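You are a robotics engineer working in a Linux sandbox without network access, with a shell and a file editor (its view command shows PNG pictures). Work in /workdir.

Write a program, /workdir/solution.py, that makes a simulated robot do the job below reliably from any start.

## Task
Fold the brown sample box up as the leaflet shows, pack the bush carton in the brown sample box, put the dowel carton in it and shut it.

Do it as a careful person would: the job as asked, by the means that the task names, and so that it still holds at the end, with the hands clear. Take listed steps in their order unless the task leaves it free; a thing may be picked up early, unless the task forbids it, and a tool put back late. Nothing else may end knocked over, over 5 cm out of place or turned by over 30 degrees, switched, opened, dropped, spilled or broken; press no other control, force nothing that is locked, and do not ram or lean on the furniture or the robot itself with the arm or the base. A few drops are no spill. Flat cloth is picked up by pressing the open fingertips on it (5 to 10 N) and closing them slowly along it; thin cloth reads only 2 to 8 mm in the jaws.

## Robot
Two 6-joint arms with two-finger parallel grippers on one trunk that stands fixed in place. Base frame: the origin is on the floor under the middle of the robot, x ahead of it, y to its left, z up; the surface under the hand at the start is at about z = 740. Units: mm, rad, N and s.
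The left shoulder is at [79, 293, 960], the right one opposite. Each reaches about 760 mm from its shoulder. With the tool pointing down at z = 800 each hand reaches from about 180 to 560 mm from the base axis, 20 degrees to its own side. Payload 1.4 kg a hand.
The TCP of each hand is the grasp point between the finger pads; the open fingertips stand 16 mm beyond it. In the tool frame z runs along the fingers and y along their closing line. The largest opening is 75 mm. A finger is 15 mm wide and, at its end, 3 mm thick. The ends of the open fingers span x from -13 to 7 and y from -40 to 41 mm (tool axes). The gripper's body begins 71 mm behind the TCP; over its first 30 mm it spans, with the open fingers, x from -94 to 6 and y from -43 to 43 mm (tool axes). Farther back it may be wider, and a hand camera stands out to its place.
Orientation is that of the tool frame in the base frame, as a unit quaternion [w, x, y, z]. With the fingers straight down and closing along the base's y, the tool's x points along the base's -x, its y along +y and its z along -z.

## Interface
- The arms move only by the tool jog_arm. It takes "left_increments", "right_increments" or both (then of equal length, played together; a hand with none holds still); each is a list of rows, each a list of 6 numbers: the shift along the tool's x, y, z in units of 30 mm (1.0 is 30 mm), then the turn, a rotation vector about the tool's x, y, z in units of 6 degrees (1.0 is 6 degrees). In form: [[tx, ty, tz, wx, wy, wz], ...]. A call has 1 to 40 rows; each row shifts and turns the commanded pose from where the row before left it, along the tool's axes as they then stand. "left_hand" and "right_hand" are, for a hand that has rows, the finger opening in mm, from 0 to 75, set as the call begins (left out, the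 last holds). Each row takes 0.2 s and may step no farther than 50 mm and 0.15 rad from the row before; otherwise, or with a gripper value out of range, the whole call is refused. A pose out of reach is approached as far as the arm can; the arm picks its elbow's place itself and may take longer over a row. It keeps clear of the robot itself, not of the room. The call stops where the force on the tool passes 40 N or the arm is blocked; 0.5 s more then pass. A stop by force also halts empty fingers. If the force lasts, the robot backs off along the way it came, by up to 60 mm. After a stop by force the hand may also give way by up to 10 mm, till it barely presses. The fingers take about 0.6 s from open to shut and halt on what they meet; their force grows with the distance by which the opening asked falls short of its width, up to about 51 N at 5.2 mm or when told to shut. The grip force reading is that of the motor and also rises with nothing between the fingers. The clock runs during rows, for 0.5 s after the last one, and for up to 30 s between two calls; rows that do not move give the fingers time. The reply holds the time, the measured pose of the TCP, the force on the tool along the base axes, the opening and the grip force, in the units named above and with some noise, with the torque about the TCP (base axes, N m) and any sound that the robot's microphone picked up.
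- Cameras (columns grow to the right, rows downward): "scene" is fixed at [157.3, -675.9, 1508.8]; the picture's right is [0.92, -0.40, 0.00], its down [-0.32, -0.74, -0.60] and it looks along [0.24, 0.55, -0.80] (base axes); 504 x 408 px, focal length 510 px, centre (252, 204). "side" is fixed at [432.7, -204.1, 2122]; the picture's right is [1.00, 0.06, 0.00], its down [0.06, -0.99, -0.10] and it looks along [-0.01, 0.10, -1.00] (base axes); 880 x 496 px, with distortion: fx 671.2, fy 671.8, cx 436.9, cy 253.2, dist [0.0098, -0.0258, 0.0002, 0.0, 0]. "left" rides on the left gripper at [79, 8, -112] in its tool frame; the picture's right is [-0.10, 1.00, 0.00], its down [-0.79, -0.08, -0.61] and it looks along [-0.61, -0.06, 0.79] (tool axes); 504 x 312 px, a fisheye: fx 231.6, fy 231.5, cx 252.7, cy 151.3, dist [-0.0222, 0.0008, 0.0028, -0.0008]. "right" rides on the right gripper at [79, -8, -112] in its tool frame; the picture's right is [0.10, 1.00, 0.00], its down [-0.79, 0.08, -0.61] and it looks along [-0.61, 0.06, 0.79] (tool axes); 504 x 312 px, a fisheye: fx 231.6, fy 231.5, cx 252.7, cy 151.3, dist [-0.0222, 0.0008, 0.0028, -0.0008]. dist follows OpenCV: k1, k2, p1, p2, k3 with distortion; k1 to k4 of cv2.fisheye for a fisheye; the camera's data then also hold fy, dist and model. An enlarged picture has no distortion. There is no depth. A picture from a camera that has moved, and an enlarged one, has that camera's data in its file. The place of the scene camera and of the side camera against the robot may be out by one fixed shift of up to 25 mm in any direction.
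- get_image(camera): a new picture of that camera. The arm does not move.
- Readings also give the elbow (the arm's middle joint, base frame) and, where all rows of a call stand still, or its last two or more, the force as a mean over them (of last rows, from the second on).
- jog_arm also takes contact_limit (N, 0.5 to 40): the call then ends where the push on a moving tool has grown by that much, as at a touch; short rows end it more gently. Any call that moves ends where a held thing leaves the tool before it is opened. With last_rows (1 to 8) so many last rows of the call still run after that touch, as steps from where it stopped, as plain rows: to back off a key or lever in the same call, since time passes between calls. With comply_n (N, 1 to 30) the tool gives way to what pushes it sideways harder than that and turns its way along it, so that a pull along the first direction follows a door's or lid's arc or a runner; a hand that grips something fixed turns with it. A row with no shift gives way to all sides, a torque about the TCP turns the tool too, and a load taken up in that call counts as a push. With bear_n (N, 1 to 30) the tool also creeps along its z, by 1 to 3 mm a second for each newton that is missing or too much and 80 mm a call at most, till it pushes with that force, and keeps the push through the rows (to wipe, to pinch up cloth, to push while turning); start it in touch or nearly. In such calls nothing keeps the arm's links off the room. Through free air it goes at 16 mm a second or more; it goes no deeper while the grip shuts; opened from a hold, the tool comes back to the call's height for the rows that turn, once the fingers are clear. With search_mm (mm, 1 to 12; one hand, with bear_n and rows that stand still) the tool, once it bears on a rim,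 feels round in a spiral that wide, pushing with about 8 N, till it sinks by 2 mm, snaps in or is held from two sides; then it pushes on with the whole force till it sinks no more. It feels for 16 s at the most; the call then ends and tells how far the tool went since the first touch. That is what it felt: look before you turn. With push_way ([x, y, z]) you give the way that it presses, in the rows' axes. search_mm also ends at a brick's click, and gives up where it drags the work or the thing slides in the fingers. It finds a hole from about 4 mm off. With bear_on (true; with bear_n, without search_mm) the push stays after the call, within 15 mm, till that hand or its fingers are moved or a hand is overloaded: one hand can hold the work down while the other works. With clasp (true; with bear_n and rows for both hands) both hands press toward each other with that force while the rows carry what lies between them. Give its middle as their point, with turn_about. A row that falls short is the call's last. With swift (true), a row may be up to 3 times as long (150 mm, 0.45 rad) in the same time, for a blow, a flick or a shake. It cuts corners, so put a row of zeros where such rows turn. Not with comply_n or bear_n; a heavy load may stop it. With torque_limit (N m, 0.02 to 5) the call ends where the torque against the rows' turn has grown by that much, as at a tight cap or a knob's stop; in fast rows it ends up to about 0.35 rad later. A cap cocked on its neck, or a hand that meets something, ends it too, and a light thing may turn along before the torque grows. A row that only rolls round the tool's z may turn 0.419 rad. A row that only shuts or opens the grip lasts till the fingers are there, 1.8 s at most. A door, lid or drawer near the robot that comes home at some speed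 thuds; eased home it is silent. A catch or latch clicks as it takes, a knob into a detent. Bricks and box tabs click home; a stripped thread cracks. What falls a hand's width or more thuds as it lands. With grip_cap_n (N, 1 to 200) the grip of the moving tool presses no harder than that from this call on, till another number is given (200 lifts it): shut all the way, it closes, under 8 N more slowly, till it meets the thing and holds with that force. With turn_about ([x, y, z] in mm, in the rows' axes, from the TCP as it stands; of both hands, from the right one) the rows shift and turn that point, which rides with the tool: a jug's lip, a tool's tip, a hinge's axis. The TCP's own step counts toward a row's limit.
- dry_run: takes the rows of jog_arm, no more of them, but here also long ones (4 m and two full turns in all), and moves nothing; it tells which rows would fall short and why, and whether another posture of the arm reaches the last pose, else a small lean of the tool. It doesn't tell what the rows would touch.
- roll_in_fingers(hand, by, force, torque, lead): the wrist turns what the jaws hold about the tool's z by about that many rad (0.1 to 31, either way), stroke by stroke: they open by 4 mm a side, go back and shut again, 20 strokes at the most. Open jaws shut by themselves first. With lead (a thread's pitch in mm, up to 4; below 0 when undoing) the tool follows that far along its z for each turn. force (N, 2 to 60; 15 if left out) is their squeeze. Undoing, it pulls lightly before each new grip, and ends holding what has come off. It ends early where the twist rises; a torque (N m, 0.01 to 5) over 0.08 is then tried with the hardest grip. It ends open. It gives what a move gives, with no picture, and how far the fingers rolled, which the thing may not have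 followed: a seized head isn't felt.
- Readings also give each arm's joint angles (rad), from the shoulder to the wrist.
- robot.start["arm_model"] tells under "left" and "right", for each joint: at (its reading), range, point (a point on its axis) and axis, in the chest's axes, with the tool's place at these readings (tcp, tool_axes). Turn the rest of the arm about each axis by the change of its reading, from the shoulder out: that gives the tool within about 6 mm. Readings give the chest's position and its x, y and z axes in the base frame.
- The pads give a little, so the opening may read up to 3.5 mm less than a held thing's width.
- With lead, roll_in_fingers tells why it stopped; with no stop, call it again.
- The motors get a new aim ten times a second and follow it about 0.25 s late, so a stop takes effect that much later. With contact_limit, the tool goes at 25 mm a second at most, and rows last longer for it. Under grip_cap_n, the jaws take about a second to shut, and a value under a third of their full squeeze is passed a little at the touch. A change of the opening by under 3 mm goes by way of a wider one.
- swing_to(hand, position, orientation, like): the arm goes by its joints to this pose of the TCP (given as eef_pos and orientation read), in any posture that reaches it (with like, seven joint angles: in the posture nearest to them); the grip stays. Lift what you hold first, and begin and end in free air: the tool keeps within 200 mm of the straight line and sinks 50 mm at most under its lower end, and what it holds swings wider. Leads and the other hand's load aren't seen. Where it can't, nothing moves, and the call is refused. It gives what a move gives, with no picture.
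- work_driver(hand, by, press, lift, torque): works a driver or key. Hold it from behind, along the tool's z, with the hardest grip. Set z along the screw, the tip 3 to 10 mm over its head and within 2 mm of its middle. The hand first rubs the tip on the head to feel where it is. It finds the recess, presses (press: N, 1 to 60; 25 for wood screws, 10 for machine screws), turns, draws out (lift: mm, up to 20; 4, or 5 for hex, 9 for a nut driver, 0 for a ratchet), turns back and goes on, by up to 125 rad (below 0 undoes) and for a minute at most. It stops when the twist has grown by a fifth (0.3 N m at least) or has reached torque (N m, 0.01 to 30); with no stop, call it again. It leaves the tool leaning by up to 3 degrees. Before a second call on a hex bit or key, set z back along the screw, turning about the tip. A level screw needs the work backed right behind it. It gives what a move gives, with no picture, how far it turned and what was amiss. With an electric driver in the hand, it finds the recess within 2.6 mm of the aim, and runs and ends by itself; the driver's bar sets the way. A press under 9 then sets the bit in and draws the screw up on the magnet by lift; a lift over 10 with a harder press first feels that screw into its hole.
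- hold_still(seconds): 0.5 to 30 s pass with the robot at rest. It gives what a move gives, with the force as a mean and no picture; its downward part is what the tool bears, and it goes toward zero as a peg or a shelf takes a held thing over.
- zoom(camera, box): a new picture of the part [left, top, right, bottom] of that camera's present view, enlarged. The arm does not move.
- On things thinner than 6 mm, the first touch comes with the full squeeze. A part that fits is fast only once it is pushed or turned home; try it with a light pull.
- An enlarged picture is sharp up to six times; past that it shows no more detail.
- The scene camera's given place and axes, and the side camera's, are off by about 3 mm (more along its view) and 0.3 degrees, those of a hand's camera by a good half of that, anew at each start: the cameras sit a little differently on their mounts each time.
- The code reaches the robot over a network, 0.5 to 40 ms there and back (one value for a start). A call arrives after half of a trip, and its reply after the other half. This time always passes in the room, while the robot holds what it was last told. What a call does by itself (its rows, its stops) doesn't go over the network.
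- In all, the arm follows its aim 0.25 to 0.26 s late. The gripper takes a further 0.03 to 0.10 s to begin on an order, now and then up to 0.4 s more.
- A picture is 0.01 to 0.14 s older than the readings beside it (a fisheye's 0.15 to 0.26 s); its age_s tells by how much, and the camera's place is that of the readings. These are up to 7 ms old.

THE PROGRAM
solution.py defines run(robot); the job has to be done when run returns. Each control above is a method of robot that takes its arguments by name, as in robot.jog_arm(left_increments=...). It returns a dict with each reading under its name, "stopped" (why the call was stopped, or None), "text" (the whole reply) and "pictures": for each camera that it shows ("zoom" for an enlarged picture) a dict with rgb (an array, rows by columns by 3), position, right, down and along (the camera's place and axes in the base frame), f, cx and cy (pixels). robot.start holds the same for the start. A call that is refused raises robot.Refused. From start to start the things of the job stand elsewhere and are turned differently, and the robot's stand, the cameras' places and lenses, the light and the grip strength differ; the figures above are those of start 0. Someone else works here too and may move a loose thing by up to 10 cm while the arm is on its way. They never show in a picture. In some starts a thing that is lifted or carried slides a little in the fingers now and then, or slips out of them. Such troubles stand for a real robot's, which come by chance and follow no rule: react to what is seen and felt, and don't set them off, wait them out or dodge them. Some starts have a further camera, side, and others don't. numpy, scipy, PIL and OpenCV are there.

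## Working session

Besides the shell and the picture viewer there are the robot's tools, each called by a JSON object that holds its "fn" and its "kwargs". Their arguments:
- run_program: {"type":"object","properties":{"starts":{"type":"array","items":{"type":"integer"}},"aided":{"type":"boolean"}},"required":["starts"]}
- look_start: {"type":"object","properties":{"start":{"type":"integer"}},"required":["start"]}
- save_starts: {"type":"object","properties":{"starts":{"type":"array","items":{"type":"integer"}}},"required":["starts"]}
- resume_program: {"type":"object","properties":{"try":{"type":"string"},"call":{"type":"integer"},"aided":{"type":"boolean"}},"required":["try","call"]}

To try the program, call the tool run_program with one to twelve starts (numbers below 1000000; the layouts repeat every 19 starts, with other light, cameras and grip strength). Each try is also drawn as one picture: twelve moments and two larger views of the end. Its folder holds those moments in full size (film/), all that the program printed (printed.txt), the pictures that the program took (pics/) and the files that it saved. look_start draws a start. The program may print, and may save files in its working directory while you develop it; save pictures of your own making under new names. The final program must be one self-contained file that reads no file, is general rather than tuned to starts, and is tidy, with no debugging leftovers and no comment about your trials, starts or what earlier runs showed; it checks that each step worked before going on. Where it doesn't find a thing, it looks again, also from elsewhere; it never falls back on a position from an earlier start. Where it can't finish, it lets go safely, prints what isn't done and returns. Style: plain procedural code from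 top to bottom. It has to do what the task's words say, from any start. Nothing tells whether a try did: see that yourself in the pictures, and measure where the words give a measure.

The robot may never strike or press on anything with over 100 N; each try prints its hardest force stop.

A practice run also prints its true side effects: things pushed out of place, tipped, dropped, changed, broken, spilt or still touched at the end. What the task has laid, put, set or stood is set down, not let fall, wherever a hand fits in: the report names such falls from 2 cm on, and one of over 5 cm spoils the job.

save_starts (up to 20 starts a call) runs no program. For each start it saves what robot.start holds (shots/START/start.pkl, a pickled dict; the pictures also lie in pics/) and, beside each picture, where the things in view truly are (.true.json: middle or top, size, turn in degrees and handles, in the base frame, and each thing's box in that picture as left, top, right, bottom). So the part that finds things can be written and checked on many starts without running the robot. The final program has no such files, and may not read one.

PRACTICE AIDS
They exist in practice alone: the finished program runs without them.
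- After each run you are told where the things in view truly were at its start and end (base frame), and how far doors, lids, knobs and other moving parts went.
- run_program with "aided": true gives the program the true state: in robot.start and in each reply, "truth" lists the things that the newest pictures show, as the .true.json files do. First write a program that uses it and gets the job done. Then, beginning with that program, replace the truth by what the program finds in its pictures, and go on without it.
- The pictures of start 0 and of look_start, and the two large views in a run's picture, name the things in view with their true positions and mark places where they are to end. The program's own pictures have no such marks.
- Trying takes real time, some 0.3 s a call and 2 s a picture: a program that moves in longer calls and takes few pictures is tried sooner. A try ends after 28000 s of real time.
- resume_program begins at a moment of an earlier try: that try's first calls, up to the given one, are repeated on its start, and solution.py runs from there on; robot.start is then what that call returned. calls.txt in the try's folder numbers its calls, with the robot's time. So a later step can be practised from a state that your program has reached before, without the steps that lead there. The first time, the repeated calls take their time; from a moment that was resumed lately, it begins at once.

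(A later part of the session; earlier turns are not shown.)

```bash
cd /workdir; ls; ls dev dev/parts; wc -l dev/parts/*; cat solution.py
```

```text
dev
pics
runs
shots
solution.py
start0
dev:
__pycache__
cal0.pkl
cal1.py
cal2.py
cal_0.pkl
coll.pkl
coll.py
fric.py
geo.py
kin.py
lib.py
m.py
mock.py
mock2.py
mock3.py
off.py
ops.py
ortho0.py
parts
reach.py
reach2.py
sh.py
sheet.py
show.py
t1.py
t2.py
t3.py
t4.py
t5.py
t6.py
t7.py
t_ear.py
tr.py
true_poses.npy
v
vis0.py
viz.py
wrap.py

dev/parts:
a_base.py
b_vision.py
c_setup.py
d_fold.py
z_run.py
  424 dev/parts/a_base.py
  232 dev/parts/b_vision.py
  351 dev/parts/c_setup.py
  281 dev/parts/d_fold.py
    6 dev/parts/z_run.py
 1294 total
import sys; sys.path.insert(0,'/workdir/dev')
import wrap
def run(robot): wrap.job(robot,['find_blank','park_cartons','lay_out_blank','fold_sides','fold_ears','fold_front','crease_lid'])
```

```bash
cd /workdir; cat dev/parts/a_base.py; cat dev/wrap.py
```

```text
"""Fold the brown sample box, pack the bush carton and the dowel carton in it, and shut it.

Lengths are in mm, forces in N, hinge and tool angles in degrees, joint angles in rad.
The box frame lies on the table under the middle of the base: +y toward the lid, +x toward the robot.
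The steps are written for a lid that points to the robot's right. If it points to the left, readings
and orders are mirrored (S.side = -1), so that the hands swap their parts.
"""
import re
from itertools import accumulate
from types import SimpleNamespace

import cv2
import numpy as np
from scipy.optimize import least_squares
from scipy.spatial.transform import Rotation

S = SimpleNamespace()
TABLE = 740
HANDS = ('left', 'right')
OTHER = {'left': 'right', 'right': 'left'}
JOINTS = [0, 1, 3, 4, 5, 6]
STIFFNESS = np.array([80, 80, 80, 10, 10, 10.0])
TIP = (0, 0, 16)
FULL_GRIP = 200

# Spread of an arm's errors: joint zeros, place of its foot, sag, place and turn of its camera.
ARM_SPREAD = np.r_[[.015] * 3, [.045] * 3, [15] * 3, .0003, .001, .001, [.005] * 3, [1.5] * 3, [.003] * 3]

CARTONS = {'bush': (85, 48, 17), 'dowel': (75, 46, 17)}
SIDE = np.array([(91.5, -73.8), (146.8, -73.8), (146.8, 73.8), (91.5, 73.8)])
EAR = np.array([(94.6, 73.3), (144.8, 73.3), (144.8, 112.5), (135, 133.2), (94.6, 133.2)])
WING = np.array([(87, 138.2), (93.5, 139.8), (100.5, 143.3), (109, 150), (117, 158.3), (126, 172.5),
                 (134.2, 189.5), (134.2, 249.6), (87, 268.3)])


def whole(half):
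    """The outline whose half at +x is given."""
    return np.r_[half, np.array(half)[::-1] * (-1, 1)]


# The blank. name: (panel it hangs on, point on the crease, direction of the crease, outline)
PANELS = {
    'base': (None, (0, 0), (1, 0), whole([(91.5, -76.5), (91.5, 76.5)])),
    'near side': ('base', (91.5, 0), (0, -1), SIDE),
    'far side': ('base', (-91.5, 0), (0, 1), SIDE[::-1] * (-1, 1)),
    'near front ear': ('near side', (0, -73.3), (-1, 0), EAR[::-1] * (1, -1)),
    'far front ear': ('far side', (0, -73.3), (-1, 0), -EAR),
    'near back ear': ('near side', (0, 73.3), (1, 0), EAR),
    'far back ear': ('far side', (0, 73.3), (1, 0), EAR[::-1] * (-1, 1)),
    'front': ('base', (0, -76.5), (-1, 0), whole([(92.8, -132.2), (92.8, -76.5)])),
    'top': ('front', (0, -131.5), (-1, 0), whole([(88.7, -138.4), (88.7, -131.5)])),
    'inner': ('top', (0, -138.4), (-1, 0), whole([(33, -192.1), (34.7, -195), (65.8, -195), (67.5, -192.1),
                                                  (86, -192.1), (88.6, -138.4)])),
    'back': ('base', (0, 76.5), (1, 0), whole([(91.5, 76.5), (91.5, 132.2)])),
    'lid': ('back', (0, 131.7), (1, 0), whole([(87.7, 131.7), (87.7, 275)])),
    'near wing': ('lid', (87, 0), (0, -1), WING),
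    'far wing': ('lid', (-87, 0), (0, 1), WING[::-1] * (-1, 1)),
    'flap': ('lid', (0, 274.8), (1, 0), whole([(82.3, 274.8), (70.3, 321.5)])),
}


# ---------------------------------------------------------------- geometry

def pose(R=np.eye(3), p=(0, 0, 0)):
    T = np.eye(4)
    T[:3, :3], T[:3, 3] = R, p
    return T


def rot(vector):
    return cv2.Rodrigues(np.asarray(vector, float))[0]


def spin(x=0, y=0, z=0):
    return rot(np.radians([x, y, z]))


def rotvec(R):
    v = np.array([R[2, 1] - R[1, 2], R[0, 2] - R[2, 0], R[1, 0] - R[0, 1]]) / 2
    sine = np.linalg.norm(v)
    return v * np.arctan2(sine, (R[0, 0] + R[1, 1] + R[2, 2] - 1) / 2) / max(sine, 1e-12)


def inv(T):
    return pose(T[:3, :3].T, -T[:3, :3].T @ T[:3, 3])


def apply(T, points):
    return np.asarray(points, float) @ T[:3, :3].T + T[:3, 3]


def difference(A, B):
    """Shift and turn from pose A to pose B, in the axes of A."""
    D = inv(A) @ B
    return np.r_[D[:3, 3], rotvec(D[:3, :3])]


def between(A, B, t):
    d = difference(A, B) * t
    return A @ pose(rot(d[3:]), d[:3])


def raised(T, height):
    return pose(p=(0, 0, height)) @ T


def on_table(x, y, yaw):
    return pose(spin(z=yaw), (x, y, TABLE))


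def place_of(T):
    return np.array([T[0, 3], T[1, 3], np.degrees(np.arctan2(T[1, 0], T[0, 0])) % 360])


def hinge(axis, point, degrees):
    R = rot(np.radians(degrees) * np.asarray(axis))
    return pose(R, point - R @ point)


def panel_frames(angles):
    frames = {None: np.eye(4)}
    for name, (parent, point, axis, _) in PANELS.items():
        frames[name] = frames[parent]
        if angles.get(name):
            frames[name] = frames[parent] @ hinge((*axis, 0), (*point, 1.5), angles[name])
    return frames


def facing(azimuth, pitch=0, roll=0):
    """Fingers down and the camera toward this azimuth; with pitch > 0 the fingertips lead that way."""
    return spin(z=azimuth) @ spin(y=-pitch) @ spin(x=roll) @ np.diag([1, -1, -1])


def at(R, point, tip=TIP):
    """The tool pose that brings this point of the tool to that place."""
    return pose(R, point - R @ tip)


def push(T, force=(0, 0, 0), tip=TIP):
    """A waypoint: a tool pose, and the force (base axes) to exert at a point of the tool."""
    return T, np.r_[force, np.cross(T[:3, :3] @ tip, force) / 1000]


# ---------------------------------------------------------------- the arms

def real(hand):
    return hand if S.side > 0 else OTHER[hand]


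def mirrored(T):
    M = np.diag([1, S.side, 1, 1])
    return M @ T @ M


def reading(hand, name):
    return S.reply[f'{real(hand)}_{name}']


def read_pose(hand):
    R = Rotation.from_quat(np.roll(reading(hand, 'orientation'), -1)).as_matrix()
    return mirrored(pose(R, reading(hand, 'eef_pos')))


def load_arms(side):
    S.side = side
    S.arm, S.error, S.command, S.goal, S.joints, S.bias, S.settled = ({} for _ in range(7))
    for hand in HANDS:
        model = S.start['arm_model'][real(hand)]
        chest = np.array(S.start['chest position'])
        points = (np.array(model['point'])[JOINTS] + chest) * (1, side, 1)
        axes = np.array(model['axis'])[JOINTS] * (side, 1, side)
        axes /= np.linalg.norm(axes, axis=1, keepdims=True)
        twists = np.zeros((6, 4, 4))
        twists[:, :3, :3] = np.cross(np.eye(3), axes[:, None])
        twists[:, :3, 3] = np.cross(points, axes)
        u, _, vt = np.linalg.svd(np.array(model['tool_axes']).T)
        low, high = np.array(model['range'])[JOINTS].T
        S.arm[hand] = SimpleNamespace(at=np.array(model['at'])[JOINTS], low=low, high=high, points=points,
                                      axes=axes, twists=twists, tool=mirrored(pose(u @ vt, model['tcp'] + chest)))
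        S.error[hand] = np.zeros(21)
        restart(hand)


def forward(hand, q):
    """Tool pose, points on the joint axes, and the axes, by the robot's own model."""
    arm = S.arm[hand]
    d = (q - arm.at)[:, None, None]
    steps = np.eye(4) + np.sin(d) * arm.twists + (1 - np.cos(d)) * (arm.twists @ arm.twists)
    F = np.array(list(accumulate(steps, np.matmul)))
    R = F[:, :3, :3]
    return F[-1] @ arm.tool, (R @ arm.points[..., None])[..., 0] + F[:, :3, 3], (R @ arm.axes[..., None])[..., 0]


def jacobian(T, points, axes):
    return np.c_[np.cross(axes, T[:3, 3] - points), axes].T


def inverse(hand, goal, q):
    arm = S.arm[hand]
    weight = np.array([1, 1, 1, 200, 200, 200])
    for _ in range(40):
        T, points, axes = forward(hand, q)
        miss = weight * np.r_[goal[:3, 3] - T[:3, 3], rotvec(goal[:3, :3] @ T[:3, :3].T)]
        if np.linalg.norm(miss) < 0.05:
            break
        J = weight[:, None] * jacobian(T, points, axes)
        d = np.linalg.solve(J.T @ J + 25 * np.eye(6), J.T @ miss)
        q = q + d * min(1, 0.5 / abs(d).max())
        q = np.r_[np.clip(q, arm.low, arm.high)[:5], (q[5] + np.pi) % (2 * np.pi) - np.pi]
    return q, np.linalg.norm(miss)


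def gravity(hand, q):
    """The torque that the arm's own weight puts on each joint."""
    T, points, axes = forward(hand, q)
    centres = np.r_[(points[1:5] + points[2:]) / 2, [apply(T, (-40, 0, -90))]]
    weights = np.triu(np.ones((6, 5)), -1) * (1.47, 0.98, 0.47, 0.4, 0.55) * 9.81
    lever = weights @ centres - weights.sum(1, keepdims=True) * points
    return (lever[:, 0] * axes[:, 1] - lever[:, 1] * axes[:, 0]) / 1000


def true_pose(hand, q, error=None):
    """Where the tool really is at these joint readings."""
    e = S.error[hand] if error is None else error
    return pose(p=e[6:9]) @ forward(hand, q + e[:6] + e[9:15] * gravity(hand, q))[0]


def solve(hand, goal, q):
    """Joint readings at which the tool really is at the goal, and by how much it falls short."""
    e, arm = S.error[hand], S.arm[hand]
    q, miss = inverse(hand, pose(p=-e[6:9]) @ goal, q + e[:6])
    q = q - e[:6] - e[9:15] * gravity(hand, q - e[:6])
    return q, miss + 200 * abs(q - np.clip(q, arm.low, arm.high)).sum()


def read_joints(hand):
    return inverse(hand, read_pose(hand), np.array(reading(hand, 'joint angles'))[JOINTS])[0]


def where(hand):
    return true_pose(hand, read_joints(hand))


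def restart(hand):
    """Go on from the measured pose, as the robot does after a stop."""
    S.command[hand], S.joints[hand] = read_pose(hand), read_joints(hand)
    S.goal[hand], S.bias[hand], S.settled[hand] = push(where(hand)), np.zeros(6), 0


def settle(hand):
    """The robot's commanded pose is not told, but in free air the readings scatter round it."""
    S.settled[hand] += 1
    S.command[hand] = between(S.command[hand], read_pose(hand), max(1 / S.settled[hand], 0.15))


def give(hand, q, wrench):
    """How far beyond q the soft joints must be sent so that the tool exerts this wrench."""
    return jacobian(*forward(hand, q)).T @ (wrench / (1000, 1000, 1000, 1, 1, 1)) / STIFFNESS


def trim(hand, share=1.0):
    """Add what the joints still lack to the orders that follow."""
    S.bias[hand] = S.bias[hand] + share * (S.joints[hand] - read_joints(hand))


def pieces(A, B, step, turn):
    d = difference(A, B)
    return int(np.ceil(max(1, np.linalg.norm(d[:3]) / step, np.degrees(np.linalg.norm(d[3:])) / turn)))


def waypoints(path):
    return [w if isinstance(w, tuple) else push(w) for w in (path if isinstance(path, list) else [path])]


def refined(hand, path, step, turn):
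    (A, a), rows = S.goal[hand], []
    for B, b in waypoints(path):
        n = max(pieces(A, B, step, turn), int(np.ceil(np.linalg.norm((b - a)[:3]) / 2)))
        rows += [(between(A, B, t), a + (b - a) * t) for t in np.arange(1, n + 1) / n]
        A, a = B, b
    return rows


def plan_rows(ways, slack):
    """For each row: its waypoint's number, and each hand's increments, command and joints."""
    rows, command, joints = [], dict(S.command), dict(S.joints)
    for k, goals in enumerate(zip(*ways.values())):
        aims = {}
        for hand, (T, wrench) in zip(ways, goals):
            joints[hand], miss = solve(hand, T, joints[hand])
            if miss > slack:
                raise RuntimeError(f'the {real(hand)} hand cannot reach its goal')
            q = joints[hand] + give(hand, joints[hand], wrench) + S.bias[hand]
            aims[hand] = forward(hand, np.clip(q, S.arm[hand].low + 0.01, S.arm[hand].high - 0.01))[0]
        for left in range(max(pieces(command[hand], aims[hand], 48, 8.4) for hand in ways), 0, -1):
            row = {}
            for hand in ways:
                T = between(command[hand], aims[hand], 1 / left)
                d = difference(mirrored(command[hand]), mirrored(T))
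                row[hand] = (np.r_[d[:3] / 30, np.degrees(d[3:]) / 6].tolist(), T, joints[hand])
                command[hand] = T
            rows.append((k, row))
    return rows


def play(ways, options, slack):
    """Send the rows. Where the robot stops, return the waypoint's number and the reason."""
    rows = plan_rows(ways, slack)
    for first in range(0, len(rows), 40):
        part = rows[first:first + 40]
        orders = {f'{real(hand)}_increments': [row[hand][0] for _, row in part] for hand in ways}
        S.reply = S.robot.jog_arm(**orders, **options)
        k, row = part[-1]
        for hand in ways:
            (_, S.command[hand], S.joints[hand]), S.goal[hand] = row[hand], ways[hand][k]
        if S.reply['stopped']:
            number = re.search(r'row (\d+)', S.reply['stopped'])
            return part[min(int(number[1]), len(part)) - 1 if number else -1][0], S.reply['stopped']
        if 'out of reach' in S.reply['text']:
            return k, 'a row fell short'
    return None


def move(paths, grip=None, cap=None, step=25, turn=7, still=0, slack=3):
    """Move each hand through its waypoints; the fingers begin to move as the call begins."""
    ways = {hand: refined(hand, path, step, turn) for hand, path in paths.items()}
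    options = {f'{real(hand)}_hand': float(np.clip(w, 0, 75)) for hand, w in (grip or {}).items()}
    if cap:
        options['grip_cap_n'] = cap
    for _ in range(4):
        n = max(map(len, ways.values())) + still
        ways = {hand: way + way[-1:] * (n - len(way)) for hand, way in ways.items()}
        stop = play(ways, options, slack)
        if not stop:
            return
        ways = {hand: ways[hand][stop[0]:] if hand in ways else [S.goal[hand]] for hand in HANDS}
        bias, still = dict(S.bias), 0
        for hand in HANDS:
            restart(hand)
        if 'left the tool' not in stop[1]:
            break
        S.bias = bias
    raise RuntimeError(stop[1])


def fingers(hand, width, cap=None):
    """Open or shut the fingers with the arms at rest."""
    orders = {f'{real(hand)}_increments': [[0] * 6], f'{real(hand)}_hand': float(np.clip(width, 0, 75))}
    S.reply = S.robot.jog_arm(**orders, **({'grip_cap_n': cap} if cap else {}))
    if S.reply['stopped']:
        raise RuntimeError(S.reply['stopped'])


def wait(seconds):
    S.reply = S.robot.hold_still(seconds=seconds)


def travel(goals, grip=None, still=0):
    """Through free air by the joints, never under the straight line's height, with the grip cap lifted."""
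    paths = {}
    for hand, goal in goals.items():
        q0, z0 = S.joints[hand], S.goal[hand][0][2, 3]
        q1 = solve(hand, goal, solve(hand, goal, q0)[0])[0]
        n = int(np.ceil(abs(q1 - q0).max() / 0.12))
        poses = [(true_pose(hand, q0 + (q1 - q0) * k / n), z0 + (goal[2, 3] - z0) * k / n) for k in range(1, n)]
        paths[hand] = [raised(T, max(0, z - T[2, 3])) for T, z in poses] + [goal]
    move(paths, grip, FULL_GRIP if grip else None, step=45, turn=8.2, still=still, slack=12)
    for hand in goals:
        settle(hand)


def homeward(hand, point):
    """The azimuth from this point to the hand's shoulder."""
    d = S.arm[hand].points[0] - point
    return np.degrees(np.arctan2(d[1], d[0]))


def span(hand, point):
    return np.linalg.norm((S.arm[hand].points[0] - point)[:2])


def leaning(hand, point, lean, twist=0):
    """Fingertips on this point, the hand leaning toward its shoulder."""
    return at(facing(homeward(hand, point), -lean) @ spin(z=-twist), point)


def spheres(hand, q):
    """Centres and radii of spheres round the gripper's body, its camera and the arm."""
    T, points, _ = forward(hand, q)
    body = [(x, y, -86, 16) for x in (-79, -56, -32, -9) for y in (-28, 0, 28)]
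    body += [(-45, 0, z, 32) for z in (-125, -145, -165)] + [(84, 0, -118, 22)]
    body = np.array(body + [(x, 0, -123, 10) for x in range(0, 70, 15)], float)
    links = np.r_[np.linspace(points[4], points[3], 4), np.linspace(points[3], points[2], 9)]
    return np.r_[apply(T, body[:, :3]), links], np.r_[body[:, 3], [42] * 4, [34] * 9]


def margin(hand, path, alone=False):
    """About how many mm there are to spare on these waypoints: to joint limits, robot, table and other hand."""
    arm, q, spare = S.arm[hand], S.joints[hand], []
    others, their_radii = spheres(OTHER[hand], S.joints[OTHER[hand]])
    for T, wrench in waypoints(path):
        q, miss = solve(hand, T, solve(hand, T, q)[0])
        if miss > 1:
            return -100 - miss
        sent = q + give(hand, q, wrench)
        centres, radii = spheres(hand, sent)
        beside_trunk = abs(centres[:, 2] - 830) < 40 + radii
        spare += [200 * min(*(np.minimum(q, sent) - arm.low), *(arm.high - np.maximum(q, sent))) - 10,
                  np.min((centres[:, 0] - radii)[beside_trunk], initial=999) - 190]
        centres, radii = spheres(hand, q)
        spare.append((centres[:, 2] - radii).min() - TABLE + 5)
        if not alone:
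            spare.append((np.linalg.norm(centres[:, None] - others, axis=2) - radii[:, None] - their_radii).min() - 28)
    return min(spare)


def choose(hand, path, options, enough=8, alone=False):
    """The first of the options whose path(*option) has enough margin, else the best; and that margin."""
    tried = []
    for option in options:
        tried.append((margin(hand, path(*option), alone), option))
        if tried[-1][0] >= enough:
            break
    return max(tried, key=lambda t: t[0])[::-1]
"""development wrapper: logs calls, pictures and state; not part of the final program"""
import sys,glob,copy,pickle,time,types,traceback,os
import numpy as np
np.set_printoptions(suppress=True,linewidth=220)
def build():
    src='\n\n'.join(open(f).read().rstrip('\n')+'\n' for f in sorted(glob.glob('/workdir/dev/parts/*.py')))
    return src
def load(src=None,path='<sol>'):
    m=types.ModuleType('sol');exec(compile(src or build(),path,'exec'),m.__dict__);return m
NAMES={'right side':'near side','left side':'far side','right front ear':'near front ear','left front ear':'far front ear','right back ear':'near back ear','left back ear':'far back ear','front wall':'front','wall top':'top','inner wall':'inner','back wall':'back','lid':'lid','right lid wing':'near wing','left lid wing':'far wing','lid flap':'flap'}
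def truth(t,side=1):
    """(place, angles, cartons, tilt) in the virtual world"""
    if not t: return None,{},{},0
    d={e['name']:e for e in t};ang={};P=[];Q=[]
    for k,n in NAMES.items():
        e=d.get('brown sample box '+k)
        if e is None: continue
        if side<0: n=n.replace('near','@').replace('far','near').replace('@','far')
        ang[n]=e['now']
        p={'near side':(91.5,0),'far side':(-91.5,0),'front':(0,-76.5),'back':(0,76.5)}.get(n)
        if p: P.append(p);Q.append(np.array(e['pivot'][:2])*(1,side))
    b=d.get('brown sample box');place=None
    if b: P.append((0,0));Q.append(np.array(b['centre'][:2])*(1,side))
    if len(P)>1:
        P=np.array(P)@[1,1j];Q=np.array(Q)@[1,1j]
        y=np.angle(((Q-Q.mean())*np.conj(P-P.mean())).sum());c=Q.mean()-P.mean()*np.exp(1j*y)
        place=np.array([c.real,c.imag,np.degrees(y)%360])
    cart={n:np.array([e['centre'][0],side*e['centre'][1],side*e['yaw'],e['centre'][2],e.get('tilt',0)]) for n in ('bush','dowel') for e in [d.get(n+' carton')] if e}
    return place,ang,cart,(b or {}).get('tilt',0)
class Proxy:
    def __init__(s,robot,sol,n=0):
        s.r=robot;s.sol=sol;s.n=n;s.start=robot.start;s.Refused=robot.Refused;s.hist={};s.log=[];s.pics=[];s.marks={};s.truth=robot.start.get('truth');s.t=robot.start.get('time_s',0);s.tag=''
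    def state(s): return {k:(v if k in('start','arm','sets') else copy.deepcopy(v)) for k,v in vars(s.sol.S).items() if k not in('robot','reply')}
    def __getattr__(s,name):
        def call(**a):
            S=s.sol.S;s.hist[s.n]=s.state()
            r=getattr(s.r,name)(**a);s.n+=1;s.t=r.get('time_s',s.t);s.truth=r.get('truth',s.truth)
            st=[f.name for f in traceback.extract_stack()[:-1] if f.filename.endswith('sol.py')]
            e=dict(n=s.n,name=name,args={k:(v if not k.endswith('ments') else len(v)) for k,v in a.items()},r={k:v for k,v in r.items() if k!='pictures'},stack=st,tag=s.tag)
            s.log.append(e)
            for k,p in r.get('pictures',{}).items(): s.pics.append(dict(n=s.n,cam=a.get('camera'),pic=p,stack=st))
            extra=[l for l in r['text'].split('\n') if l and not l.startswith(('left_','right_','time_s','chest','left joints','right joints','stops so far','truth'))]
            if extra and name!='get_image' and name!='zoom': print(f'  [{s.n}] {st[-4:-2]}',' | '.join(extra)[:170])
            return r
        return call
    def save(s):
        s.hist[s.n]=s.state()
        pickle.dump(dict(hist=s.hist,log=s.log,pics=s.pics,marks=s.marks),open('dev.pkl','wb'))
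def folder(run): return glob.glob(f'/workdir/runs/{run:03d}_*')[0]
def data(run): return pickle.load(open(folder(run)+'/dev.pkl','rb'))
def setup(robot):
    src=build();path=os.path.abspath('sol.py');open(path,'w').write(src);sol=load(src,path)
    return sol,Proxy(robot,sol)
def instrument(m,P):
    """print what the program believes beside the truth"""
    S=m.S;look=m.look;choose=m.choose
    def short(n): return ''.join(w[0] for w in n.split()[:-1])+n.split()[-1][:4]
    def tr(): return truth(P.truth,S.side)
    def lk(h,*u):
        t=time.time();ok=look(h,*u);p,a,c,tilt=tr()
        d='' if p is None else ' d'+str(((S.place-p+180)%360-180).round(1))
        print(f'{P.n} t{P.t:.0f} look {h[0]}',ok if not ok else '',S.place.round().astype(int),d,' '.join(f"{short(n)} {S.angles[n]:.0f}/{a.get(n,float('nan')):.0f}" for n in m.PANELS if n in u or (n in a and abs(a[n]-S.angles[n])>4)),f'tilt{tilt}'*(tilt>1))
        return ok
    m.look=lk
    sc=m.see_carton
    def see(h,name,hover):
        ok=sc(h,name,hover);c=tr()[2].get(name);p=S.cartons[name]
        print(f'{P.n} t{P.t:.0f} carton',name,h[0],ok,p.round().astype(int),'' if c is None else ((p-c[:3]+90)%180-90).round(1));return ok
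    m.see_carton=see
    def ch(h,path,options,*a,**k):
        r=choose(h,path,options,*a,**k);who=traceback.extract_stack()[-2].name
        if not who.startswith('way_to') and (r[1]<5 or P.verbose): print('  choose',who,h[0],r[0],round(r[1]))
        return r
    m.choose=ch;P.verbose=False
class Abort(Exception): pass
def job(robot,steps,resume=None,extra=None,fails=2):
    """steps: names of step functions (or (name,args)); resume: (run, step name or call number)"""
    m,P=setup(robot);S=m.S;t0=time.time();instrument(m,P);m.P=P
    try:
        if resume:
            d=data(resume[0],robot) ;n=d['marks'].get(resume[1],resume[1]);vars(S).update(copy.deepcopy(d['hist'][n] if n not in d.get('at',{}) else d['at'][n]))
            S.robot=P;S.reply=robot.start;P.n=n;P.hist={k:v for k,v in d['hist'].items() if k<=n};P.marks={k:v for k,v in d['marks'].items() if v<=n}
        else: m.begin(P)
        if extra: extra(m,P)
        rt=m.retreat;cnt=[0]
        def retreat():
            cnt[0]+=1
            if cnt[0]>fails: raise Abort()
            rt()
        m.retreat=retreat
        for name in steps:
            P.marks[name]=P.n
            ok=name(m,P) if callable(name) else m.attempt(getattr(m,name))
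            if callable(name): del P.marks[name]
            p,a,c,_=truth(P.truth,S.side)
            print(f"== {getattr(name,'__name__',name)} {ok} call {P.n} t{P.t:.0f}",'' if p is None else p.round().astype(int))
            if ok is False: break
        print('wall',round(time.time()-t0))
    except Abort: print('ABORT',P.n)
    finally: P.save()
def data(run,robot=None):
    fs=glob.glob(f'/workdir/runs/{run:03d}_*') if isinstance(run,int) else glob.glob(f'/workdir/runs/{run}')
    if len(fs)>1: fs=[f for f in fs if f.split('_')[-1]==os.getcwd().split('_')[-1]]
    return pickle.load(open(fs[0]+'/dev.pkl','rb'))
```

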